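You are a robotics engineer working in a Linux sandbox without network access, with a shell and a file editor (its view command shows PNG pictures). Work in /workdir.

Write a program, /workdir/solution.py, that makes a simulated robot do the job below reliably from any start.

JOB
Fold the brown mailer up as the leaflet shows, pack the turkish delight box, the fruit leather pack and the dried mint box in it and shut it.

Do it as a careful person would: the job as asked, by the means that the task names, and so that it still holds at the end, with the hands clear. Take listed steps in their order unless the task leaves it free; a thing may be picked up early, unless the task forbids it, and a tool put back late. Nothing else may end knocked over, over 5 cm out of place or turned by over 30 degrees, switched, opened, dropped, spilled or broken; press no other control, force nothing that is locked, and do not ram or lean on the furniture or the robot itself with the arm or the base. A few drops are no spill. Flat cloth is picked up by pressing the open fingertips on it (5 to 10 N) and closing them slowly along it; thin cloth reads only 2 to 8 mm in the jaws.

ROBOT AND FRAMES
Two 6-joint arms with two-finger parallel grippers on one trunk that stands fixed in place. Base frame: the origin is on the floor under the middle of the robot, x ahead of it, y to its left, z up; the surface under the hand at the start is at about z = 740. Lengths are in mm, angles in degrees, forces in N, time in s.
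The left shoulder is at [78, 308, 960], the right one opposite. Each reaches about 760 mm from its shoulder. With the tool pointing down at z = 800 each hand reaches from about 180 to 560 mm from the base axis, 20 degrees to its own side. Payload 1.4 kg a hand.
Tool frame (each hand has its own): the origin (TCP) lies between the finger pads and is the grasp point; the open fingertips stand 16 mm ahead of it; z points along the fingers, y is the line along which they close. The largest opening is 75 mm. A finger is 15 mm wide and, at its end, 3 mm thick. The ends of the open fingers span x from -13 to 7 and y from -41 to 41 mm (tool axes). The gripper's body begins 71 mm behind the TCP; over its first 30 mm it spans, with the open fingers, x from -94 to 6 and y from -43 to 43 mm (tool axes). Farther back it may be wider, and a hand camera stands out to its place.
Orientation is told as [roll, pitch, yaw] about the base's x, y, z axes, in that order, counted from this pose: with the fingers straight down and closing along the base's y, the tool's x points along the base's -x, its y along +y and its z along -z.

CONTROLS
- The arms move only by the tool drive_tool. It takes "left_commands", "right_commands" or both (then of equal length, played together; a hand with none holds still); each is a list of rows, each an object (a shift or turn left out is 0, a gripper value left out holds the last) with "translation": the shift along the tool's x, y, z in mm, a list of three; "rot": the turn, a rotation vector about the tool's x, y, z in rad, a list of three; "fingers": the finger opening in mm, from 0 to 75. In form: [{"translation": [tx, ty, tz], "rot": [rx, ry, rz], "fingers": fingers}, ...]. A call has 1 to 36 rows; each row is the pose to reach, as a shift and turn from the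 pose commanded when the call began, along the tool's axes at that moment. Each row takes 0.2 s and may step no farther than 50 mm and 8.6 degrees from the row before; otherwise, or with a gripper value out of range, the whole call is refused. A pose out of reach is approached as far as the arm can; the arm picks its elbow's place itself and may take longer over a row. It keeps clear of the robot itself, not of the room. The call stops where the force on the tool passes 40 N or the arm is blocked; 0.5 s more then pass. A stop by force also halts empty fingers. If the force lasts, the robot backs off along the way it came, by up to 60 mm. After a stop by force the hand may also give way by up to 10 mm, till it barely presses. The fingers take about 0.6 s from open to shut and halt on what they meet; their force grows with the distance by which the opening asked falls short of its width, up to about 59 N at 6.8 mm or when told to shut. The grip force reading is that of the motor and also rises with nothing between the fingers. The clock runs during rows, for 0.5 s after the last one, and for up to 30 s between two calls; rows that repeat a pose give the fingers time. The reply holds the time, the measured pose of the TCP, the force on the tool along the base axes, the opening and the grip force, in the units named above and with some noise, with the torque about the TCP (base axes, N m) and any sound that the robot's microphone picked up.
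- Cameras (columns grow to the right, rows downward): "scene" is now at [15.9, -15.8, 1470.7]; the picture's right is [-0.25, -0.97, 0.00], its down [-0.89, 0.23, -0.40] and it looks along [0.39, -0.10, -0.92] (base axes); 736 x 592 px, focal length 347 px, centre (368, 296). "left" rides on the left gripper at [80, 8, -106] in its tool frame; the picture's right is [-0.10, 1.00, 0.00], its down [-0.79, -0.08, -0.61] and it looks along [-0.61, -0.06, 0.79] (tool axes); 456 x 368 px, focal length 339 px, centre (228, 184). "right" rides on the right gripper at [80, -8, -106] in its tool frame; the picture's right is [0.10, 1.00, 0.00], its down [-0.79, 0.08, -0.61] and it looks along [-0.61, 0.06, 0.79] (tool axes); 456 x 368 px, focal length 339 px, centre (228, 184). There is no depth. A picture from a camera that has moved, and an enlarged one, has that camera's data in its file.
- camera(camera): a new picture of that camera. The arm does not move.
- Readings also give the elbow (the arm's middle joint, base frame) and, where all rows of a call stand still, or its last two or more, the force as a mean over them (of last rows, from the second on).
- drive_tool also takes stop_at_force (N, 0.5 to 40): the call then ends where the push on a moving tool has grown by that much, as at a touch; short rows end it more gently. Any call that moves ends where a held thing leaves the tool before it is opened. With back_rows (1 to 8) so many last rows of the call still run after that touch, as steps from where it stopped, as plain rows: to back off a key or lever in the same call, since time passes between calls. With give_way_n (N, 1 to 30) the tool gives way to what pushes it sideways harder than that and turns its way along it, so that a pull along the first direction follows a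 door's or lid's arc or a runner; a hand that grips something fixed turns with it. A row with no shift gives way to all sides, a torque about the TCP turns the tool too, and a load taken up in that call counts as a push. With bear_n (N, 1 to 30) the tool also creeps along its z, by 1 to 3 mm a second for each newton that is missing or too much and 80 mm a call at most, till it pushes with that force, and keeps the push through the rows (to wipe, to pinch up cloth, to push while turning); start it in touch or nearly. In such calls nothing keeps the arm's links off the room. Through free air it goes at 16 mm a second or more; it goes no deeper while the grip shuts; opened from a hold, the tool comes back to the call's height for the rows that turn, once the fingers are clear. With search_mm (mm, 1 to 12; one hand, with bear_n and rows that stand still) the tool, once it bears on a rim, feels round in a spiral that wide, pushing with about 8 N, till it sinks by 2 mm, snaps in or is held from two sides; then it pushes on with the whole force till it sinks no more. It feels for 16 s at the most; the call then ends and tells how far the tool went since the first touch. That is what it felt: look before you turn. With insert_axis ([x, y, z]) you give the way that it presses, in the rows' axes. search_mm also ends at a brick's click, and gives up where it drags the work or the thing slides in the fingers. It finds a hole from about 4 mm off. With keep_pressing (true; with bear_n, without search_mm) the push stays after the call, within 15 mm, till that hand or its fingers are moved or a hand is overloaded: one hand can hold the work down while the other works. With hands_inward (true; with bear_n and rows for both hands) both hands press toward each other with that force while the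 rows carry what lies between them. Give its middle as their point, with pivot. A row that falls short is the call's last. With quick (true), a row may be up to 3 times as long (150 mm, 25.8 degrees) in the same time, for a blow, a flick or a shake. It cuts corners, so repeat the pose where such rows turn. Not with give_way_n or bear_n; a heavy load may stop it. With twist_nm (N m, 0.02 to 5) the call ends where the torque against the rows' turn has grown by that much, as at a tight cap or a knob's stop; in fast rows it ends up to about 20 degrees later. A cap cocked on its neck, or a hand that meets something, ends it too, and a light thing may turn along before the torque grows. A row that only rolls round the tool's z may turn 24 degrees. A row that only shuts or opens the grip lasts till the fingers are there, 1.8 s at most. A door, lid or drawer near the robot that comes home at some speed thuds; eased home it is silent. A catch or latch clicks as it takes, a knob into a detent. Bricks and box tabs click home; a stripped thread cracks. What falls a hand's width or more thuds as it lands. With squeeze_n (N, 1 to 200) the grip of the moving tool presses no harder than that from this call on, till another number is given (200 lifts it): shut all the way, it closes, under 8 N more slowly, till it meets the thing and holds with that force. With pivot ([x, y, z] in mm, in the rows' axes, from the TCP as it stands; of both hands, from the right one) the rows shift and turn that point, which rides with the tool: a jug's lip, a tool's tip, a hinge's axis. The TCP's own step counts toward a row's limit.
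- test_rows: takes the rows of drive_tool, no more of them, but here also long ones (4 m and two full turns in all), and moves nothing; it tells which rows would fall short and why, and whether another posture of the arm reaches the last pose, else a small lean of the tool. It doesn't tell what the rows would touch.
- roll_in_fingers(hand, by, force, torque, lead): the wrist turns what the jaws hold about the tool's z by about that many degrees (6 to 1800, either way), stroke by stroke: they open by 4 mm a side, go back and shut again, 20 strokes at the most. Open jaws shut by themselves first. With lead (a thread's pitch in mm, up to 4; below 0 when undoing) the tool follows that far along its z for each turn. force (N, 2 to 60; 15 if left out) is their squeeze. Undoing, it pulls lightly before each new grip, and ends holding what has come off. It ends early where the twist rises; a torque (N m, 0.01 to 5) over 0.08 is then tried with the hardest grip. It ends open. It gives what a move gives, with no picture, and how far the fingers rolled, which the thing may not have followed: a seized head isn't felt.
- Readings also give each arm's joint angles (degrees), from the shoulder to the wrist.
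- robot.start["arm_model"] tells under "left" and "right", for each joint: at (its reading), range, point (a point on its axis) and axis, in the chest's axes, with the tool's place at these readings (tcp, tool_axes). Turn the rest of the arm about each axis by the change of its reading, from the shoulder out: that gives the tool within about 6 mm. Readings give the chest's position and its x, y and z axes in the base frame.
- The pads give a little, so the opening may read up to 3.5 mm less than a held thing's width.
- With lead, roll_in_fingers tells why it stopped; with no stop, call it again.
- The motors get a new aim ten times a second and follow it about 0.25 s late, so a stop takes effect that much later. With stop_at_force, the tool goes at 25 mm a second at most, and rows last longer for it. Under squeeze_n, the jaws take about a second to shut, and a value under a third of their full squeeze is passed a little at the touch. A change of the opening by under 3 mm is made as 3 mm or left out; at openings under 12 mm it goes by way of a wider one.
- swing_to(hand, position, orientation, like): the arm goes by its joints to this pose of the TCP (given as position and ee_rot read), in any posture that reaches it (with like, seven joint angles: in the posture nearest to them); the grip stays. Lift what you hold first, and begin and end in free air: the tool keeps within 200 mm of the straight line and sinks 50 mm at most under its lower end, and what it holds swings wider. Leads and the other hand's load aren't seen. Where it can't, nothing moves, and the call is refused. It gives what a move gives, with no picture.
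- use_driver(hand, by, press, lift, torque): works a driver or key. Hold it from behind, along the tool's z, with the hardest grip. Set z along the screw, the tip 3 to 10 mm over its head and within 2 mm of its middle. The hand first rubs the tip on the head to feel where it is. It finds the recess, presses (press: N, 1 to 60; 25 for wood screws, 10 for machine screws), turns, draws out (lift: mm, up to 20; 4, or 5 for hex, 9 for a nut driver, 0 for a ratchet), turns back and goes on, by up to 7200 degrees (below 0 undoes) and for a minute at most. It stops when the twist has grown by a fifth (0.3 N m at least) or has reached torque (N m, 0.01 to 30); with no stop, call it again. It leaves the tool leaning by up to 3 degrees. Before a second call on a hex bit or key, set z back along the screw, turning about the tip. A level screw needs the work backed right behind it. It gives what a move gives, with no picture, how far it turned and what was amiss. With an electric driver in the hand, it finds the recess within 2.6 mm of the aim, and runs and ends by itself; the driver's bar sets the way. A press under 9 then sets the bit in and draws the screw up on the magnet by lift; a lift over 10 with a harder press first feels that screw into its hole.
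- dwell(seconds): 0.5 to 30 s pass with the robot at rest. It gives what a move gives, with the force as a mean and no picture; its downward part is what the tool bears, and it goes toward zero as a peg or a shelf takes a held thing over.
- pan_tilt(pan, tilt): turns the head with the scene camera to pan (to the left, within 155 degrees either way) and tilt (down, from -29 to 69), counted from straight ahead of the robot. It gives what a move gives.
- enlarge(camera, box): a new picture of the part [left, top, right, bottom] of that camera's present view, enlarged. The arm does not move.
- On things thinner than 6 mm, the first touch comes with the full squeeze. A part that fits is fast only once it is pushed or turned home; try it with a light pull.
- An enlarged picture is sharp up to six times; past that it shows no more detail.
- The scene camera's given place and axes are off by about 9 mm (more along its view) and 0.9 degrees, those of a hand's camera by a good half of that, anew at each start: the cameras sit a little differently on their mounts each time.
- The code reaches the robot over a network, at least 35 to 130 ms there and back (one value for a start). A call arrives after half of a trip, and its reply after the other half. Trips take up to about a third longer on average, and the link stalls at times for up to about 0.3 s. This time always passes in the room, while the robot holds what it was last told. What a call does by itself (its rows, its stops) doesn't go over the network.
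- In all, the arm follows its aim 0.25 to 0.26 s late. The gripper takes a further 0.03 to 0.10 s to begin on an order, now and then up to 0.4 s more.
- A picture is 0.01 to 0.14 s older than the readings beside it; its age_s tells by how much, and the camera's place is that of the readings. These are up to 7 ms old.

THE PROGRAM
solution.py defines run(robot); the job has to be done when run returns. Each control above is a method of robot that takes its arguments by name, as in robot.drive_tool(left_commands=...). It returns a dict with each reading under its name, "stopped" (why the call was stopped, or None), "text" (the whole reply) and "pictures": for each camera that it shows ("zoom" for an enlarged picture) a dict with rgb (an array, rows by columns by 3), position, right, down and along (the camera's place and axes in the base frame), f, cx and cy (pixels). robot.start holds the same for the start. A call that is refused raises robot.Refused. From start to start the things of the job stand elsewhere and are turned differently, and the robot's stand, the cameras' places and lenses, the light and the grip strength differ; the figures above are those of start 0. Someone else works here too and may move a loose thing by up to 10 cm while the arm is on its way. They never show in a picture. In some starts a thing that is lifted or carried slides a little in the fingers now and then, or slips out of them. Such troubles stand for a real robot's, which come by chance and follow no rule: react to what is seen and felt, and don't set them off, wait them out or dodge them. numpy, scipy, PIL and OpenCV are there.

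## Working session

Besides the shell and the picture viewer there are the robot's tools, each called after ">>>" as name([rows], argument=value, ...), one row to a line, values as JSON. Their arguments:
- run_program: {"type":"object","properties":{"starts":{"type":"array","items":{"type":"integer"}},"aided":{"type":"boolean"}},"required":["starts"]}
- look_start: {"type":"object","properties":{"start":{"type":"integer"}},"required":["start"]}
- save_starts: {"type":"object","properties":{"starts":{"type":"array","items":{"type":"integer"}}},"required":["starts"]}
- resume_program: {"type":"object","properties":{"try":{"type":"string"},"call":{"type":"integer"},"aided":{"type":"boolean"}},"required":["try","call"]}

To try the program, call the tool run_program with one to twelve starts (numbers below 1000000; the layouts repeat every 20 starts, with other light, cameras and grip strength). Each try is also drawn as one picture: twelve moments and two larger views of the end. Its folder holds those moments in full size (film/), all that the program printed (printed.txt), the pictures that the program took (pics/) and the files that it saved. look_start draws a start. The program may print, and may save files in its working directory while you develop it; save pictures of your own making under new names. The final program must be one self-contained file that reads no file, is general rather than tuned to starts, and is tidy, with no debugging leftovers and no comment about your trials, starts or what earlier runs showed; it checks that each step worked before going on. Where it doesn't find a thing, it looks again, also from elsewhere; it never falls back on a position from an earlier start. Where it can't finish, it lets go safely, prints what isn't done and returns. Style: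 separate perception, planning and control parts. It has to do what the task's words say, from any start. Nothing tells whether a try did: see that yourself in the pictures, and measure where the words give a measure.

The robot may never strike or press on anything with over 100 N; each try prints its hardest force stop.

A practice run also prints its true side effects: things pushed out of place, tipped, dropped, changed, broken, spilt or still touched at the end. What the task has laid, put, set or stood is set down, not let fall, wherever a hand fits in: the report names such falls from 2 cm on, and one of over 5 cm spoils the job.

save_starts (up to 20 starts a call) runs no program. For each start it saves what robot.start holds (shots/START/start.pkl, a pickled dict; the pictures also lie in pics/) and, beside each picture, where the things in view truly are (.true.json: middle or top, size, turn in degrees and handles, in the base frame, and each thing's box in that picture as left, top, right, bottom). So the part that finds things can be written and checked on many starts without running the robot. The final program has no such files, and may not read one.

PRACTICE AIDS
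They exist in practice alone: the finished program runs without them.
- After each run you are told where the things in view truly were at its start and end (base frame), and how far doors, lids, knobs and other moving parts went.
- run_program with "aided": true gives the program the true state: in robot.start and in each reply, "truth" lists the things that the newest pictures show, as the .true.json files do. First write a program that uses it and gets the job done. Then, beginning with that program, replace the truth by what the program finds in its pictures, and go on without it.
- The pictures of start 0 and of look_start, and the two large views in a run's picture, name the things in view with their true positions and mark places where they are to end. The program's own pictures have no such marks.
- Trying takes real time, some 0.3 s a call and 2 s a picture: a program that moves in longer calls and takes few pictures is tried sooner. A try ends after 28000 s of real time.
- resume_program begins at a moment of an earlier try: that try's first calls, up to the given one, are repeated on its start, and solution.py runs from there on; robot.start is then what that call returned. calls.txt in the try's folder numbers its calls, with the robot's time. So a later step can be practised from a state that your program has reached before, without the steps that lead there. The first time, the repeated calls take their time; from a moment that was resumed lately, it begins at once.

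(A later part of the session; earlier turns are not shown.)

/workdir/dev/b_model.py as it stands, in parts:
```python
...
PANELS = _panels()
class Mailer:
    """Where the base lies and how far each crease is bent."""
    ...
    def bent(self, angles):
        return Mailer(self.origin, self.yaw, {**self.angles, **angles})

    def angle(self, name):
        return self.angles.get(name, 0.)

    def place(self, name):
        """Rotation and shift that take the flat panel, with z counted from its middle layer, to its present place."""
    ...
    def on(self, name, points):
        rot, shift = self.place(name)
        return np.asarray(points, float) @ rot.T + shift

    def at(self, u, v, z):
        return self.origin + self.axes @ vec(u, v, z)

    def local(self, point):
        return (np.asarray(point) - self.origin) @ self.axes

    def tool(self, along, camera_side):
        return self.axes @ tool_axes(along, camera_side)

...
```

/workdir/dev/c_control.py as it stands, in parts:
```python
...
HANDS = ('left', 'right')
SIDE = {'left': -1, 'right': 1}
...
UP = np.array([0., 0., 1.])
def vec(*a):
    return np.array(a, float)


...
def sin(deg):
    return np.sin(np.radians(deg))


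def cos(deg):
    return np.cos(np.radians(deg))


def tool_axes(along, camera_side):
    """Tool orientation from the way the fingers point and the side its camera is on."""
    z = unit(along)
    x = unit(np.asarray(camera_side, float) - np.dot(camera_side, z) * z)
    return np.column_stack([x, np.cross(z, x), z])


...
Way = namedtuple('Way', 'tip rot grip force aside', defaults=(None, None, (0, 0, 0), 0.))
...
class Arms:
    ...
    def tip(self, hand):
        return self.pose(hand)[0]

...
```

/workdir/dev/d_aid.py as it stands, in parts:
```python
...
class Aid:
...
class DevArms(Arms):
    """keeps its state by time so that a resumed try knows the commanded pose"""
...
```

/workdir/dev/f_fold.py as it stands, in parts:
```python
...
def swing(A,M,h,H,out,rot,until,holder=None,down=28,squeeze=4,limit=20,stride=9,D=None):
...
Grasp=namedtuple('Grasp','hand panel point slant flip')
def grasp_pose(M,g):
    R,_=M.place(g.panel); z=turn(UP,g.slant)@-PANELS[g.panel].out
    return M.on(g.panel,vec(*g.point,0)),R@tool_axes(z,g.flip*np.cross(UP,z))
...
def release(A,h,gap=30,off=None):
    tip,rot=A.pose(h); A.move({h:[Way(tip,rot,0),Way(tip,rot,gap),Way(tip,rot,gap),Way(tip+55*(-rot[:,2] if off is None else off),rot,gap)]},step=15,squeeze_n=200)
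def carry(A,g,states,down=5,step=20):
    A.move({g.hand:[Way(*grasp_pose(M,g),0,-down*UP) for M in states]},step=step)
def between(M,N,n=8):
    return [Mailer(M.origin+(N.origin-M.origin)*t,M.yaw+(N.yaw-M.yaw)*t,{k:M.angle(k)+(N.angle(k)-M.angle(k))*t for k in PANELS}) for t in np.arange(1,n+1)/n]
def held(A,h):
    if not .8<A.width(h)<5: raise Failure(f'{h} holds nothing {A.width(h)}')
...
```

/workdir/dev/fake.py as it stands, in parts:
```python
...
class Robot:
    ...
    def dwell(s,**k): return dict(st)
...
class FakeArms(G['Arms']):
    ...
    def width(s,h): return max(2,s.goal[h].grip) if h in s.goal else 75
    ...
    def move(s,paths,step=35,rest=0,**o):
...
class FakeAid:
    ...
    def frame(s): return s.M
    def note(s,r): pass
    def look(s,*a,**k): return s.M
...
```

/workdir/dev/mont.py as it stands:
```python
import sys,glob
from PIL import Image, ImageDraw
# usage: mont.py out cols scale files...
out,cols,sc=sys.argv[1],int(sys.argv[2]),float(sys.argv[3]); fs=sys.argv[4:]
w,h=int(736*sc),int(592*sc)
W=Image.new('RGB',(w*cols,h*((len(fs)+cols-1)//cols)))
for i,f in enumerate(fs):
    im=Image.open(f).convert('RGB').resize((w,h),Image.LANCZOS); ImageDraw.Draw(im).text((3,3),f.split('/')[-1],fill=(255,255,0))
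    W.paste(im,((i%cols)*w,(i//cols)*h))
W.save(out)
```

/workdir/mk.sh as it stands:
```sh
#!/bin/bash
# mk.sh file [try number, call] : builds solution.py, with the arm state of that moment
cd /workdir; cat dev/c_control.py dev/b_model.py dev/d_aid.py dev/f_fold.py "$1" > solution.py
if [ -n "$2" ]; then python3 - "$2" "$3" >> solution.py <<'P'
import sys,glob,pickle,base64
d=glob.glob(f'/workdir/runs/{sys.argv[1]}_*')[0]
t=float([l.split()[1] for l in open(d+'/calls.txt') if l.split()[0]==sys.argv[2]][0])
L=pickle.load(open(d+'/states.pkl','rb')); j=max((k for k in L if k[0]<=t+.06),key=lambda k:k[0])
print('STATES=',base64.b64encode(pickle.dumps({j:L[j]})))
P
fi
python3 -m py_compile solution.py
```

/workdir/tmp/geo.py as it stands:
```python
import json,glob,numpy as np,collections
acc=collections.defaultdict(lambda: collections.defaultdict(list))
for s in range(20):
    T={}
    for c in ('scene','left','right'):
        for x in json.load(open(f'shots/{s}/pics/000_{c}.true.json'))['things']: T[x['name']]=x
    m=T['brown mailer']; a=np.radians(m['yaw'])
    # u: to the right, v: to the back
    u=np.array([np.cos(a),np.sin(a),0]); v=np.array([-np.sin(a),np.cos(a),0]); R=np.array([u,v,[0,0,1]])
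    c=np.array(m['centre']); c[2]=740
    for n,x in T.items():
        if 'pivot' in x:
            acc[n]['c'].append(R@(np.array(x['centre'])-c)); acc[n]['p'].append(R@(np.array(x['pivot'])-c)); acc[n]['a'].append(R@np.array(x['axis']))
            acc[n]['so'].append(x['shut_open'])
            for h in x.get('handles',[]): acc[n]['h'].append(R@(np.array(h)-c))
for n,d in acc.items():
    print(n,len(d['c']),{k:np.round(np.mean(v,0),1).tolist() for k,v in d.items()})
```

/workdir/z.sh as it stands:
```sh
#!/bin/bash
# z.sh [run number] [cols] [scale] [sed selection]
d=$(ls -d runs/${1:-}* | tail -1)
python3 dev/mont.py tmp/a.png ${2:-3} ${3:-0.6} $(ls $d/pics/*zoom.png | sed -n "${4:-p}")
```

View /workdir/tmp/a.png

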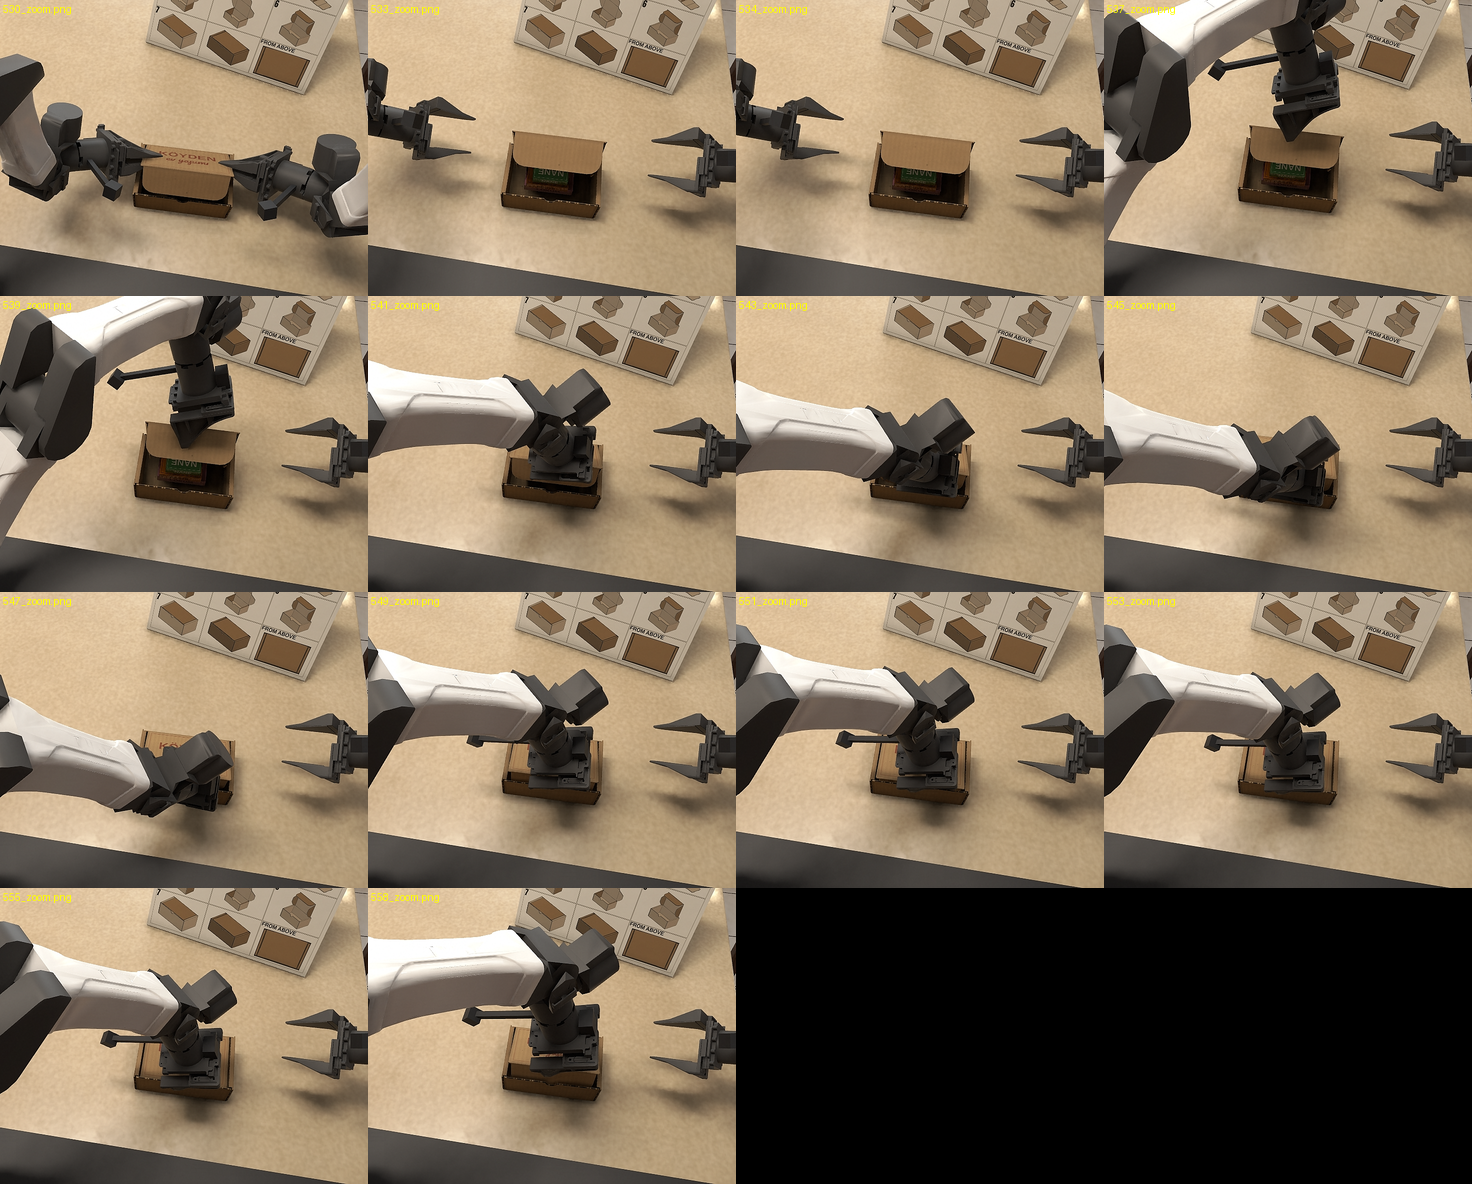

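```bash
cd /workdir && cat >> dev/f_fold.py <<'E'
def crease_flap(A,D,M,h='left',lid=-60,to=143):
    s=SIDE[h]; g=Grasp(h,'tuck flap',(s*30,270),-s*38,s); tip,rot=grasp_pose(M,g); out=M.place(g.panel)[0]@PANELS[g.panel].out
    A.move({h:A.swing(h,Way(tip+55*out-20*rot[:,2],rot,50))},squeeze_n=200); miss=A.goal[h].tip-A.tip(h)
    A.move({h:[Way(tip+miss,rot,50),Way(tip+miss,rot,0)]},step=15,rest=2); held(A,h)
    S=lambda a: M.bent({'tuck flap':a,'lid':lid*min(1,a/110)}); W=lambda a: Way(*grasp_pose(S(a),g),0,-(2+6*min(1,a/110))*UP)
    A.move({h:[W(a) for a in np.linspace(15,to,9)]},step=20); A.robot.dwell(seconds=5); D.look('held',hands=[h],P=(0,60,120),half=150)
    N=M.bent({'tuck flap':72,'lid':14}); carry(A,g,between(S(to),M.bent({'tuck flap':80,'lid':-10}),6)+[N],2); A.robot.dwell(seconds=3); D.look('back',hands=[h],P=(0,60,120),half=150)
    carry(A,g,[M.bent({'tuck flap':78,'lid':2})],1); release(A,h,30)
def crease_wings(A,D,M):
    L=lambda t: D.look(t,hands=[],P=(0,20,120),half=170)
    G={h:Grasp(h,h+' lid wing',(SIDE[h]*114,185),SIDE[h]*20,SIDE[h]) for h in HANDS}; W=lambda h,a,back=0,grip=0,f=0: (lambda t,r: Way(t-back*r[:,2],r,grip,-f*UP))(*grasp_pose(M.bent({h+' lid wing':a}),G[h]))
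    A.move({h:A.swing(h,W(h,0,70,50)._replace(tip=W(h,0,70).tip+50*UP),W(h,0,45,50)) for h in HANDS},squeeze_n=200); miss={h:A.goal[h].tip-A.tip(h) for h in HANDS}
    A.move({h:[W(h,0,0,g)._replace(tip=W(h,0).tip+miss[h]) for g in (50,0)] for h in HANDS},step=15,rest=2); print([A.width(h) for h in HANDS])
    A.move({h:[W(h,a,f=3) for a in range(15,91,15)] for h in HANDS},step=20); A.robot.dwell(seconds=4); L('bent')
    A.move({h:[W(h,70),W(h,50),W(h,50,0,30),W(h,50,0,30),W(h,45,50,30)] for h in HANDS},step=20)
def tuck_wings(A,D,M,to=56,bent=100):
    L=lambda t: D.look(t,P=(0,20,120),half=170); t0=M.angle('lid')
    def W(h,lid,wing,off=0,down=0):
        s=SIDE[h]; N=M.bent({'lid':lid,h+' lid wing':wing}); n=N.place(h+' lid wing')[0][:,2]
        return Way(N.on(h+' lid wing',vec(s*(81.7+33),197,-2-off)),M.tool((-s*cos(25),0,-sin(25)),(0,-1,0)),0,(off==0)*n*max(0,wing-50)*.11-down*UP)
    A.move({h:A.swing(h,W(h,t0,60,70),W(h,t0,50,20)) for h in HANDS}); L('near')
    A.move({h:[W(h,t0,52),W(h,t0,68),W(h,t0+5,84,0,1),W(h,t0+10,bent,0,2)] for h in HANDS},step=10); L('in')
    for a in (30,45,to): A.move({h:[W(h,a,bent,0,2)] for h in HANDS},step=10); L(a)
    A.robot.dwell(seconds=4)
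    A.move({h:[W(h,to,90,.1,1),W(h,to,90,20),W(h,to,90,70)] for h in HANDS},step=10); L('free')
E
cat > dev/x.py <<'E'
def run(robot):
    A=DevArms(robot); D=Aid(robot,A); D.note(robot.camera(camera='scene')); M=D.frame().bent({'back wall':90,'lid':3,'front wall':90})
    an=Grasp('right','front wall',(48,-100),40,-1); G=Mailer(vec(388,0,740),-90,M.angles)
    carry(A,an,between(M,G,4),1); carry(A,an,[G],8); M=D.look('moved').bent({'back wall':90})
    crease_flap(A,D,M); release(A,'right',30); M=D.look('flap',hands=[],P=(0,20,120),half=170).bent({'back wall':90})
    crease_wings(A,D,M); M=D.look('wings',hands=[],P=(0,20,120),half=170).bent({'back wall':90})
    tuck_wings(A,D,M)
E
sed -i 's/^        A={SHORT.get.*/        A={SHORT.get(n[13:],"".join(w[0] for w in n[13:].split())):round(t["now"]) for n,t in sorted(s.new.items()) if "now" in t and abs(t["now"])>0.6 and s.show(n)}/; s/^    def note(s,r):/    show=staticmethod(lambda n: True)\n    def note(s,r):/' dev/d_aid.py
sed -i "s/^    an=Grasp/    D.show=lambda n: 'lid' in n or 'tuck' in n\n    an=Grasp/" dev/x.py
./mk.sh dev/x.py 064 377 && python3 dev/fake.py 380 0 -90 "{'front wall':89,'back wall':90,'lid':3}"
```

```text
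move 5 crease_flap:761 left leans 2
move 6 carry:444 PLATE 23 ('left', 'j4', 9)/10 left leans 6
move 7 carry:444 left leans 3
dry run done
```

>>> resume_program(try="064_start7", call=377, aided=true)

```text
start 7: the program ran to its end; ended at 718 s after 36 calls; force stops 0; side effects: none; picture: runs/071_start7/film.png
truly, at the start (base frame, mm): brown mailer middle [322.0, -32.0, 741.0], turned -76.0 degrees; turkish delight box middle [512.0, 265.0, 751.0], turned 23.0 degrees; brown mailer inside top [326.0, -31.0, 743.0], turned -76.0 degrees; fruit leather pack middle [563.0, 176.0, 749.0], turned 8.0 degrees; dried mint box middle [366.0, 329.0, 749.0], turned 113.0 degrees; brown mailer right outer wall middle [352.0, -155.0, 741.0], turned to -0.0 degrees (shut 90.0, open 0.0); brown mailer front wall middle [236.0, -53.0, 741.0], turned to 0.0 degrees (shut 90.0, open 0.0); brown mailer back wall middle [409.0, -11.0, 741.0], turned to -0.0 degrees (shut 90.0, open 0.0); brown mailer right front ear middle [265.0, -165.0, 741.0], turned to -0.0 degrees (shut 90.0, open 0.0); brown mailer right back ear middle [435.0, -123.0, 741.0], turned to 0.0 degrees (shut 90.0, open 0.0); brown mailer right wall top middle [361.0, -189.0, 741.0], turned to 0.0 degrees (shut 90.0, open 0.0); brown mailer right inner wall middle [369.0, -224.0, 741.0], turned to 0.0 degrees (shut 90.0, open 0.0); brown mailer left outer wall middle [293.0, 90.0, 741.0], turned to -0.0 degrees (shut 90.0, open 0.0); brown mailer left inner wall middle [276.0, 159.0, 741.0], turned to 0.0 degrees (shut 90.0, open 0.0); brown mailer left front ear middle [210.0, 59.0, 741.0], turned to -0.0 degrees (shut 90.0, open 0.0); brown mailer left back ear middle [380.0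, 100.0, 741.0], turned to 0.0 degrees (shut 90.0, open 0.0)
truly, at the end (base frame, mm): brown mailer middle [432.0, 44.0, 741.0], turned -102.0 degrees; turkish delight box middle [449.0, 45.0, 754.0], turned -101.0 degrees; brown mailer inside top [436.0, 43.0, 743.0], turned -102.0 degrees; fruit leather pack middle [463.0, 45.0, 774.0], turned -102.0 degrees; dried mint box middle [463.0, 43.0, 792.0], turned 77.0 degrees; brown mailer left wall top middle [451.0, 132.0, 806.0], turned to 93.8 degrees (shut 90.0, open 0.0); brown mailer right wall top middle [414.0, -44.0, 807.0], turned to 84.5 degrees (shut 90.0, open 0.0); brown mailer right front ear middle [384.0, -38.0, 772.0], turned to 89.5 degrees (shut 90.0, open 0.0); brown mailer left outer wall middle [451.0, 135.0, 774.0], turned to 89.6 degrees (shut 90.0, open 0.0); brown mailer right outer wall middle [413.0, -48.0, 774.0], turned to 89.6 degrees (shut 90.0, open 0.0); brown mailer right lid wing middle [448.0, -68.0, 858.0], turned to -1.0 degrees (shut 90.0, open 0.0); brown mailer left inner wall middle [450.0, 128.0, 774.0], turned to 85.6 degrees (shut 90.0, open 0.0); brown mailer right inner wall middle [415.0, -41.0, 775.0], turned to 94.8 degrees (shut 90.0, open 0.0); brown mailer left lid wing middle [491.0, 140.0, 858.0], turned to -0.2 degrees (shut 90.0, open 0.0); brown mailer right back ear middle [445.0, -51.0, 773.0], turned to 89.5 degrees (shut 90.0, open 0.0); brown mailer front wall middle [377.0, 55.0, 774.0], turned to 90.6 degrees (shut 90.0, open 0.0)
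truly, parts that move: brown mailer right outer wall turns from 90 (shut) to 0 (open) degrees: -0 at the start, -0 to 89.6 on the way, 89.6 at the end; brown mailer front wall turns from 90 (shut) to 0 (open) degrees: 0 at the start, 0 to 91.2 on the way, 90.6 at the end; brown mailer back wall turns from 90 (shut) to 0 (open) degrees: -0 at the start, -0 to 91.1 on the way, 89.1 at the end; brown mailer right front ear turns from 90 (shut) to 0 (open) degrees: -0 at the start, -0 to 89.5 on the way, 89.5 at the end; brown mailer right back ear turns from 90 (shut) to 0 (open) degrees: 0 at the start, 0 to 89.5 on the way, 89.5 at the end; brown mailer right wall top turns from 90 (shut) to 0 (open) degrees: 0 at the start, 0 to 85.8 on the way, 84.5 at the end; brown mailer right inner wall turns from 90 (shut) to 0 (open) degrees: 0 at the start, 0 to 95.4 on the way, 94.8 at the end; brown mailer left outer wall turns from 90 (shut) to 0 (open) degrees: -0 at the start, -0 to 89.6 on the way, 89.6 at the end
state 645.9 646.0 0.4
[moved] lid=4 rlw=1 | [378.0, 1.0, 741.0] -89.0 0 | l:[-212.3  -88.8  220. ] e[-0.5 -2.4 -0. ] w69.9 F[ 0.3  0.4 -0.2] r:[ 49.1 -54.4  42.9] e[ 0.9 -7.1 -2.1] w2.7 F[ 0.   0.4 -6.6]
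[held] llw=1 lid=-60 tuck=140 | [378.0, 1.0, 741.0] -89.0 0 | l:[-28.8 114.6 126.2] e[ 1.2  0.5 -0.1] w2.2 F[ 0.9  0.2 -8. ]
[back] llw=1 lid=15 rlw=1 tuck=64 | [378.0, 2.0, 741.0] -89.0 0 | l:[-27.4  -8.1 179. ] e[1.6 0.3 2.8] w2.2 F[-0.5 -0.9  0.6]
[flap] llw=1 lid=3 rlw=1 tuck=74 | [379.0, 1.0, 741.0] -89.0 0 |
[0.0, 0.0]
[bent] lid=-4 rlw=1 | [396.0, 41.0, 741.0] -95.0 0 |
[wings] llw=-1 lid=-4 rlw=1 tuck=72 | [396.0, 41.0, 741.0] -95.0 0 |
[near] llw=-2 lid=-4 rlw=1 tuck=72 | [401.0, 45.0, 741.0] -97.0 0 | l:[-117.1   40.4  140. ] e[-0.2 -1.1 -2.6] w0.0 F[-0.5 -0.3  0.9] r:[128.2  51.2 134.2] e[ 5.7  1.3 -8.4] w0.0 F[-4.7  1.9  1.4]
[in] llw=-1 lid=-5 rlw=-3 tuck=72 | [406.0, 46.0, 741.0] -95.0 0 | l:[-65.5  11.  146.9] e[6.6 5.  8.9] w0.0 F[ 2.8 -0.2 -1.4] r:[ 80.9   6.1 132.6] e[-2.9  0.1 -5.4] w0.0 F[-4.   1.3  0.1]
[30] llw=3 lid=2 rlw=-1 tuck=72 | [406.0, 46.0, 741.0] -95.0 0 | l:[-64.   -4.1 145.1] e[ 8.1 15.2 29.6] w0.0 F[ 2.9 -2.4 -3.8] r:[ 79.4 -13.2 119.4] e[-4.4  6.   4. ] w0.0 F[-4.3  0.5  0.2]
[45] llw=4 lid=5 rlw=-4 tuck=72 | [406.0, 46.0, 742.0] -95.0 1 | l:[-63.1  -6.7 145. ] e[ 9.  23.  48.3] w0.0 F[ 4.  -3.8 -6.8] r:[ 77.7 -11.1 115.8] e[-6.1 18.5 19.2] w0.0 F[-5.8 -1.5 -2. ]
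[56] llw=9 rlw=2 tuck=72 | [411.0, 45.0, 763.0] -95.0 23 | l:[-63.1 -16.8 131.9] e[ 9.5 22.2 50.4] w0.0 F[ 3.6 -4.5 -7.2] r:[ 77.1 -22.1 103.8] e[-6.1 16.9 22.4] w0.0 F[-6.5 -1.4 -3.4]
[free] rlw=-1 | [432.0, 44.0, 741.0] -102.0 0 | l:[-139.2  -78.4   79.7] e[-0.1 -0.7 -1.7] w0.0 F[ 0.   0.1 -0.2] r:[167.2 -39.8  80.9] e[ 1.3  0.4 -0.4] w0.0 F[-4.8  2.2  0.4]
```

```bash
cd /workdir && ./z.sh 071 3 0.5 '7,30p'
```

```text
(no output)
```

View /workdir/tmp/a.png

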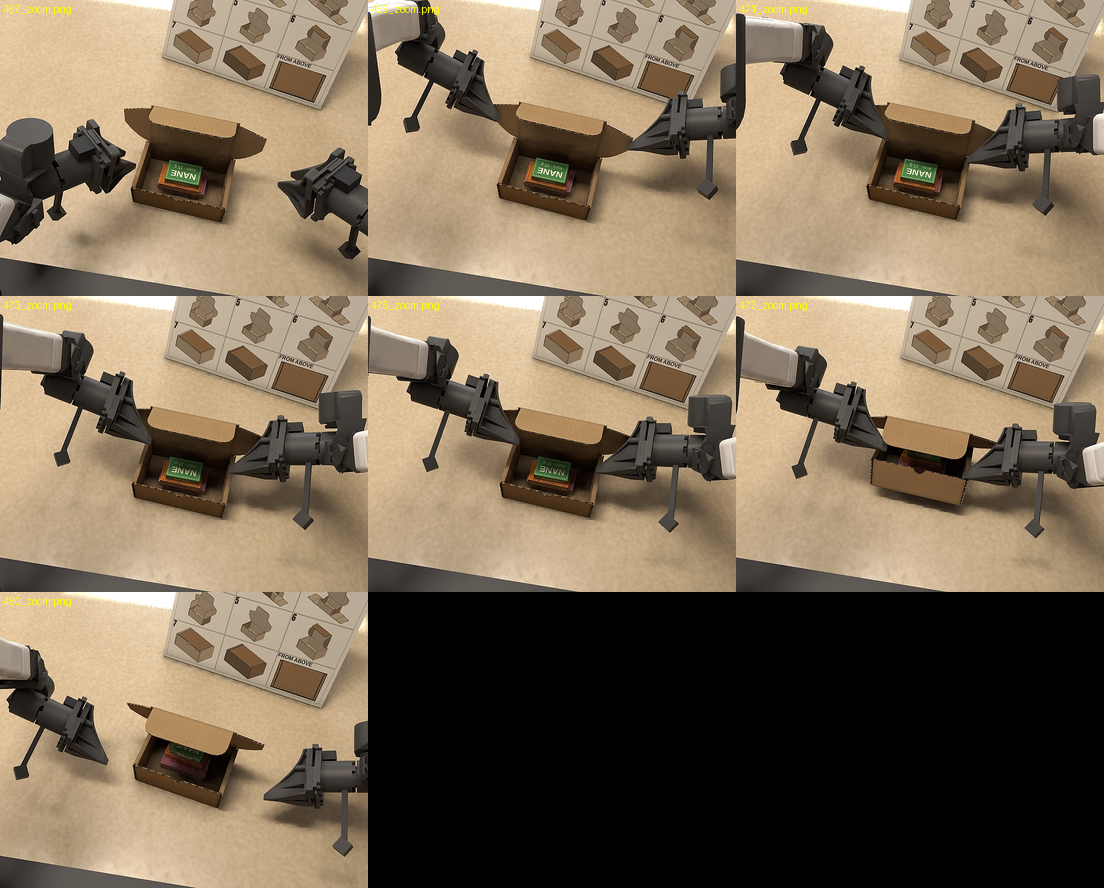

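```bash
cd /workdir && cat >> dev/f_fold.py <<'E'
def stand_by(A,M,*hands):
    paths={}
    for h in hands:
        s=SIDE[h]; tip,rot=A.goal[h][:2]; p=M.local(tip); a=Way(M.at(s*max(s*p[0],150),min(p[1],-50),max(p[2],130)),rot)
        keep=A.goal[h]; A.goal[h]=a._replace(grip=keep.grip); paths[h]=[a]+A.swing(h,Way(M.at(s*235,-20,170),M.tool((-s*.7,0,-1),(0,-1,0)))); A.goal[h]=keep
    A.move(paths)
E
cat > dev/x.py <<'E'
def run(robot):
    A=DevArms(robot); D=Aid(robot,A); D.note(robot.camera(camera='scene')); M=D.frame().bent({'back wall':90,'lid':3,'front wall':90})
    D.show=lambda n: 'lid' in n or 'tuck' in n
    stand_by(A,M,*HANDS); M=D.look('flap',hands=[],P=(0,20,120),half=170).bent({'back wall':90})
    crease_wings(A,D,M); M=D.look('wings',hands=[],P=(0,20,120),half=170).bent({'back wall':90})
    tuck_wings(A,D,M)
E
sed -n 378,397p runs/071*/calls.txt | tr '\n' ';'
```

```text
378 646.1 s camera;379 647.7 s drive_tool;380 648.7 s drive_tool;381 648.8 s enlarge;382 651.9 s drive_tool;383 655.1 s drive_tool;384 659.5 s drive_tool;385 665.1 s dwell;386 665.2 s enlarge;387 667.8 s drive_tool;388 671.4 s dwell;389 671.5 s enlarge;390 672.5 s drive_tool;391 675.1 s drive_tool;392 678.2 s drive_tool;393 678.3 s enlarge;394 683.5 s drive_tool;395 686.4 s drive_tool;396 690.6 s drive_tool;397 695.2 s dwell;
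```

```bash
cd /workdir && ./mk.sh dev/x.py 071 393 && python3 dev/fake.py 380 0 -90 "{'front wall':89,'back wall':90,'lid':3}"
```

```text
move 1 stand_by:786 left leans 18
dry run done
```

>>> resume_program(try="071_start7", call=393, aided=true)

```text
start 7: the program ran to its end; ended at 725 s after 23 calls; force stops 0; side effects: none; picture: runs/072_start7/film.png
truly, at the start (base frame, mm): brown mailer middle [322.0, -32.0, 741.0], turned -76.0 degrees; turkish delight box middle [512.0, 265.0, 751.0], turned 23.0 degrees; brown mailer inside top [326.0, -31.0, 743.0], turned -76.0 degrees; fruit leather pack middle [563.0, 176.0, 749.0], turned 8.0 degrees; dried mint box middle [366.0, 329.0, 749.0], turned 113.0 degrees; brown mailer right outer wall middle [352.0, -155.0, 741.0], turned to -0.0 degrees (shut 90.0, open 0.0); brown mailer front wall middle [236.0, -53.0, 741.0], turned to 0.0 degrees (shut 90.0, open 0.0); brown mailer back wall middle [409.0, -11.0, 741.0], turned to -0.0 degrees (shut 90.0, open 0.0); brown mailer right front ear middle [265.0, -165.0, 741.0], turned to -0.0 degrees (shut 90.0, open 0.0); brown mailer right back ear middle [435.0, -123.0, 741.0], turned to 0.0 degrees (shut 90.0, open 0.0); brown mailer right wall top middle [361.0, -189.0, 741.0], turned to 0.0 degrees (shut 90.0, open 0.0); brown mailer right inner wall middle [369.0, -224.0, 741.0], turned to 0.0 degrees (shut 90.0, open 0.0); brown mailer left outer wall middle [293.0, 90.0, 741.0], turned to -0.0 degrees (shut 90.0, open 0.0); brown mailer left inner wall middle [276.0, 159.0, 741.0], turned to 0.0 degrees (shut 90.0, open 0.0); brown mailer left front ear middle [210.0, 59.0, 741.0], turned to -0.0 degrees (shut 90.0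, open 0.0); brown mailer left back ear middle [380.0, 100.0, 741.0], turned to 0.0 degrees (shut 90.0, open 0.0)
truly, at the end (base frame, mm): brown mailer middle [383.0, 3.0, 741.0], turned -90.0 degrees; turkish delight box middle [395.0, 7.0, 754.0], turned -90.0 degrees; brown mailer inside top [387.0, 3.0, 743.0], turned -90.0 degrees; fruit leather pack middle [388.0, 10.0, 774.0], turned -90.0 degrees; dried mint box middle [391.0, 6.0, 792.0], turned 91.0 degrees; brown mailer left wall top middle [383.0, 93.0, 807.0], turned to 88.6 degrees (shut 90.0, open 0.0); brown mailer right wall top middle [384.0, -88.0, 807.0], turned to 83.9 degrees (shut 90.0, open 0.0); brown mailer left outer wall middle [383.0, 96.0, 774.0], turned to 89.6 degrees (shut 90.0, open 0.0); brown mailer right outer wall middle [384.0, -91.0, 774.0], turned to 89.6 degrees (shut 90.0, open 0.0); brown mailer right front ear middle [353.0, -88.0, 772.0], turned to 89.5 degrees (shut 90.0, open 0.0); brown mailer left lid wing middle [417.0, 99.0, 860.0], turned to 53.3 degrees (shut 90.0, open 0.0); brown mailer left inner wall middle [383.0, 89.0, 775.0], turned to 90.8 degrees (shut 90.0, open 0.0); brown mailer right lid wing middle [417.0, -94.0, 860.0], turned to 53.2 degrees (shut 90.0, open 0.0); brown mailer right inner wall middle [384.0, -84.0, 775.0], turned to 95.4 degrees (shut 90.0, open 0.0); brown mailer right back ear middle [415.0, -88.0, 773.0], turned to 89.5 degrees (shut 90.0, open 0.0); brown mailer front wall middle [327.0, 2.0, 774.0], turned to 90.6 degrees (shut 90.0, open 0.0)
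truly, parts that move: brown mailer right outer wall turns from 90 (shut) to 0 (open) degrees: -0 at the start, -0 to 89.6 on the way, 89.6 at the end; brown mailer front wall turns from 90 (shut) to 0 (open) degrees: 0 at the start, 0 to 91.2 on the way, 90.6 at the end; brown mailer back wall turns from 90 (shut) to 0 (open) degrees: -0 at the start, -0 to 91.1 on the way, 91 at the end; brown mailer right front ear turns from 90 (shut) to 0 (open) degrees: -0 at the start, -0 to 89.5 on the way, 89.5 at the end; brown mailer right back ear turns from 90 (shut) to 0 (open) degrees: 0 at the start, 0 to 89.5 on the way, 89.5 at the end; brown mailer right wall top turns from 90 (shut) to 0 (open) degrees: 0 at the start, 0 to 84 on the way, 83.9 at the end; brown mailer right inner wall turns from 90 (shut) to 0 (open) degrees: 0 at the start, 0 to 95.4 on the way, 95.4 at the end; brown mailer left outer wall turns from 90 (shut) to 0 (open) degrees: -0 at the start, -0 to 89.6 on the way, 89.6 at the end
state 678.2 678.3 0.8
[flap] llw=1 rlw=1 tuck=74 | [379.0, 1.0, 741.0] -89.0 0 |
[1.9, 1.9]
[bent] llw=89 lid=10 rlw=90 tuck=74 | [379.0, 1.0, 747.0] -88.0 5 |
[wings] llw=50 rlw=51 tuck=74 | [383.0, 3.0, 741.0] -90.0 0 |
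[near] llw=50 lid=4 rlw=51 | [383.0, 3.0, 741.0] -90.0 0 | l:[-117.3   31.7  139.4] e[ 2.4 -0.2  0.6] w0.0 F[-0.9  0.6  0.7] r:[118.6  30.7 134.9] e[-1.2 -1.3 -3.8] w0.0 F[-1.3  2.9  1.4]
[in] llw=100 rlw=98 | [383.0, 3.0, 741.0] -90.0 0 | l:[-71.6  -4.6 122.7] e[ 6.4 -4.  -3.2] w0.0 F[0.1 0.7 1.5] r:[ 73.2  -4.3 119.5] e[-4.8 -3.7 -6.4] w0.0 F[-3.6  2.7  1.4]
[30] llw=95 lid=5 rlw=94 | [383.0, 3.0, 741.0] -90.0 0 | l:[-71.6 -12.8 113.7] e[ 6.4 -3.1 -1.7] w0.0 F[-0.   0.6  1.2] r:[ 72.5 -13.6 109.4] e[-5.5 -3.9 -6.1] w0.0 F[-2.7  2.5  1.7]
[45] llw=82 rlw=80 | [383.0, 3.0, 741.0] -90.0 0 | l:[-70.7 -24.   92.7] e[ 7.2 -3.9 -4. ] w0.0 F[-1.3  0.4  1.3] r:[ 72.5 -25.9  90.2] e[-5.5 -5.8 -6.4] w0.0 F[-2.7  2.9  1.8]
[56] llw=66 rlw=65 | [383.0, 3.0, 741.0] -90.0 0 | l:[-71.4 -29.7  77.6] e[ 6.5 -5.2 -3.9] w0.0 F[-1.1  0.3  1.4] r:[ 72.6 -31.4  76.8] e[-5.4 -6.9 -4.7] w0.0 F[-2.7  2.9  1.9]
[free] llw=53 rlw=53 | [383.0, 3.0, 741.0] -90.0 0 | l:[-153.1  -25.4   79.1] e[ 0.6 -0.9 -2.2] w0.0 F[-0.4  0.5  0.3] r:[154.2 -26.9  76.6] e[ 0.5 -2.4 -4.7] w0.0 F[-2.4  3.3  0.3]
```

```bash
cd /workdir && ./z.sh 072 3 0.5 '4,30p'
```

```text
(no output)
```

View /workdir/tmp/a.png

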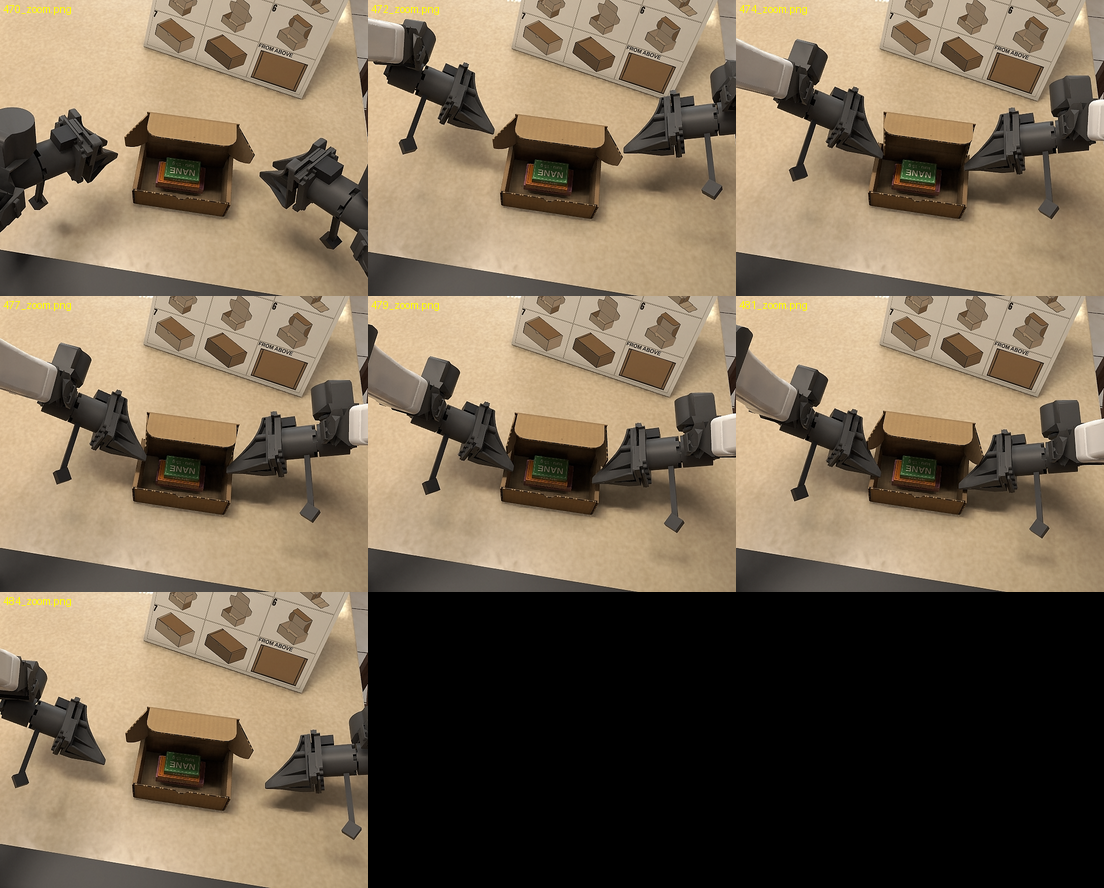

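```bash
cd /workdir && cat >> dev/f_fold.py <<'E'
def tuck_wings(A,D,M,to=56,bent=99):
    L=lambda t: D.look(t,P=(0,20,120),half=170); t0=M.angle('lid')
    def W(h,lid,wing,rear=0,off=0,f=0,drive=0,el=32,yaw=20):
        s=SIDE[h]; N=M.bent({'lid':lid,h+' lid wing':wing}); R=N.place('lid')[0]
        z=vec(-s*cos(yaw)*cos(el),-sin(el),sin(yaw)*cos(el)); y=vec(s*sin(yaw),0,cos(yaw)); rot=R@tool_axes(z,np.cross(z,y)*np.sign(np.cross(z,y)[1]))
        a=N.on(h+' lid wing',vec(s*(81.7+32),194,-1.5)); grip=((a-N.on('lid',vec(0,194,-1.5-rear)))@R[:,2])/cos(yaw)
        return Way(a-grip/2*R@y-off*rot[:,2],rot,grip,R@vec(-s*f,-1.5*drive,drive))
    A.move({h:A.swing(h,W(h,t0,45,14,70),W(h,t0,45,14,20)) for h in HANDS}); L('near')
    A.move({h:[W(h,t0,50,12),W(h,t0,68,8,f=.7),W(h,t0,84,4,f=1.5),W(h,t0+3,bent,f=2.5,drive=.3)] for h in HANDS},step=10); L('in')
    for a in (30,45,to): A.move({h:[W(h,a,bent,f=2.5,drive=.7+a/60)] for h in HANDS},step=10); L(a)
    A.robot.dwell(seconds=4)
    A.move({h:[W(h,to,85,drive=1.5),W(h,to,85,3,15),W(h,to,85,8,30),W(h,to,85,8,80)] for h in HANDS},step=8); L('free')
E
cat > dev/x.py <<'E'
def run(robot):
    A=DevArms(robot); D=Aid(robot,A); D.note(robot.camera(camera='scene')); M=D.frame().bent({'back wall':90,'lid':3,'front wall':90})
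    D.show=lambda n: 'lid' in n or 'tuck' in n
    tuck_wings(A,D,M)
E
sed -n 394,406p runs/072*/calls.txt | tr '\n' ';';  ./mk.sh dev/x.py 072 403 && python3 dev/fake.py 383 3 -90 "{'front wall':89,'back wall':90,'lid':3}"
```

```text
394 678.4 s camera;395 685.0 s drive_tool;396 685.1 s enlarge;397 690.4 s drive_tool;398 693.5 s drive_tool;399 697.8 s drive_tool;400 702.4 s dwell;401 702.5 s enlarge;402 705.9 s drive_tool;403 706.0 s enlarge;404 711.5 s drive_tool;405 711.6 s enlarge;406 713.8 s drive_tool;move 1 tuck_wings:794 left leans 8 right leans 7
dry run done
```

>>> resume_program(try="072_start7", call=403, aided=true)

```text
start 7: the program crashed; ended at 716 s after 4 calls; force stops 0; side effects: parcel right dust is still touched; parcel left dust is still touched; picture: runs/073_start7/film.png
truly, at the start (base frame, mm): brown mailer middle [322.0, -32.0, 741.0], turned -76.0 degrees; turkish delight box middle [512.0, 265.0, 751.0], turned 23.0 degrees; brown mailer inside top [326.0, -31.0, 743.0], turned -76.0 degrees; fruit leather pack middle [563.0, 176.0, 749.0], turned 8.0 degrees; dried mint box middle [366.0, 329.0, 749.0], turned 113.0 degrees; brown mailer right outer wall middle [352.0, -155.0, 741.0], turned to -0.0 degrees (shut 90.0, open 0.0); brown mailer front wall middle [236.0, -53.0, 741.0], turned to 0.0 degrees (shut 90.0, open 0.0); brown mailer back wall middle [409.0, -11.0, 741.0], turned to -0.0 degrees (shut 90.0, open 0.0); brown mailer right front ear middle [265.0, -165.0, 741.0], turned to -0.0 degrees (shut 90.0, open 0.0); brown mailer right back ear middle [435.0, -123.0, 741.0], turned to 0.0 degrees (shut 90.0, open 0.0); brown mailer right wall top middle [361.0, -189.0, 741.0], turned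 to 0.0 degrees (shut 90.0, open 0.0); brown mailer right inner wall middle [369.0, -224.0, 741.0], turned to 0.0 degrees (shut 90.0, open 0.0); brown mailer left outer wall middle [293.0, 90.0, 741.0], turned to -0.0 degrees (shut 90.0, open 0.0); brown mailer left inner wall middle [276.0, 159.0, 741.0], turned to 0.0 degrees (shut 90.0, open 0.0); brown mailer left front ear middle [210.0, 59.0, 741.0], turned to -0.0 degrees (shut 90.0, open 0.0); brown mailer left back ear middle [380.0, 100.0, 741.0], turned to 0.0 degrees (shut 90.0, open 0.0)
truly, at the end (base frame, mm): brown mailer middle [385.0, -5.0, 741.0], turned -103.0 degrees; turkish delight box middle [398.0, -4.0, 754.0], turned -102.0 degrees; brown mailer inside top [389.0, -6.0, 743.0], turned -103.0 degrees; fruit leather pack middle [392.0, 1.0, 774.0], turned -102.0 degrees; dried mint box middle [395.0, -4.0, 792.0], turned 78.0 degrees; brown mailer left lid wing middle [437.0, 84.0, 858.0], turned to 45.6 degrees (shut 90.0, open 0.0); brown mailer right lid wing middle [397.0, -78.0, 858.0], turned to 124.9 degrees (shut 90.0, open 0.0); brown mailer lid middle [431.0, -16.0, 861.0], turned to 8.1 degrees (shut 90.0, open 0.0); brown mailer left wall top middle [406.0, 83.0, 807.0], turned to 88.5 degrees (shut 90.0, open 0.0); brown mailer right wall top middle [365.0, -93.0, 807.0], turned to 83.9 degrees (shut 90.0, open 0.0); brown mailer tuck flap middle [395.0, -7.0, 918.0], turned to 74.3 degrees (shut 90.0, open 0.0); brown mailer left outer wall middle [407.0, 86.0, 774.0], turned to 89.6 degrees (shut 90.0, open 0.0); brown mailer left inner wall middle [405.0, 79.0, 775.0], turned to 90.8 degrees (shut 90.0, open 0.0); brown mailer right inner wall middle [366.0, -89.0, 775.0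], turned to 95.4 degrees (shut 90.0, open 0.0); brown mailer right outer wall middle [364.0, -96.0, 774.0], turned to 89.6 degrees (shut 90.0, open 0.0); brown mailer back wall middle [440.0, -18.0, 774.0], turned to 90.9 degrees (shut 90.0, open 0.0)
truly, parts that move: brown mailer right outer wall turns from 90 (shut) to 0 (open) degrees: -0 at the start, -0 to 89.6 on the way, 89.6 at the end; brown mailer front wall turns from 90 (shut) to 0 (open) degrees: 0 at the start, 0 to 91.1 on the way, 90.7 at the end; brown mailer back wall turns from 90 (shut) to 0 (open) degrees: -0 at the start, -0 to 91 on the way, 90.9 at the end; brown mailer right front ear turns from 90 (shut) to 0 (open) degrees: -0 at the start, -0 to -0 on the way, -0 at the end; brown mailer right back ear turns from 90 (shut) to 0 (open) degrees: 0 at the start, 0 to 0 on the way, 0 at the end; brown mailer right wall top turns from 90 (shut) to 0 (open) degrees: 0 at the start, 0 to 84 on the way, 83.9 at the end; brown mailer right inner wall turns from 90 (shut) to 0 (open) degrees: 0 at the start, 0 to 95.4 on the way, 95.4 at the end; brown mailer left outer wall turns from 90 (shut) to 0 (open) degrees: -0 at the start, -0 to 89.6 on the way, 89.6 at the end
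state 705.9 706.0 0.3
[near] llw=43 lid=-4 rlw=50 tuck=74 | [391.0, 2.0, 741.0] -94.0 0 | l:[-116.3   36.6  145.3] e[ 2.3 -2.2 -4.4] w38.9 F[-0.9  1.1  0.6] r:[108.5  51.3 139.8] e[-1.5 -3.5 -9.9] w39.7 F[0.2 1.9 0.1]
!!! stopped in row 6 (left hand): the held thing left the tool; the commanded pose is now the measured one ["left joints allow a turn about the tool's z of: [190.0, -40.0]", "right joints allow a turn about the tool's z of: [50.0, -190.0]", 'stopped in row 6 (left hand): the held thing left the tool; the commanded pose is now the measured one']
Traceback (most recent call last):
  File "solution.py", line 802, in run
    tuck_wings(A,D,M)
    ~~~~~~~~~~^^^^^^^
  File "solution.py", line 795, in tuck_wings
    A.move({h:[W(h,t0,50,12),W(h,t0,68,8,f=.7),W(h,t0,84,4,f=1.5),W(h,t0+3,bent,f=2.5,drive=.3)] for h in HANDS},step=10); L('in')
    ~~~~~~^^^^^^^^^^^^^^^^^^^^^^^^^^^^^^^^^^^^^^^^^^^^^^^^^^^^^^^^^^^^^^^^^^^^^^^^^^^^^^^^^^^^^^^^^^^^^^^^^^^^^^^^^^^^^^^
  File "solution.py", line 223, in move
    self.after(ends)
    ~~~~~~~~~~^^^^^^
  File "solution.py", line 352, in after
    super().after(ends)
    ~~~~~~~~~~~~~^^^^^^
  File "solution.py", line 232, in after
    raise Failure('stopped')
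<run_path>.Failure: stopped
```

```bash
cd /workdir && ./z.sh 073 3 0.5 '2,30p'
```

```text
(no output)
```

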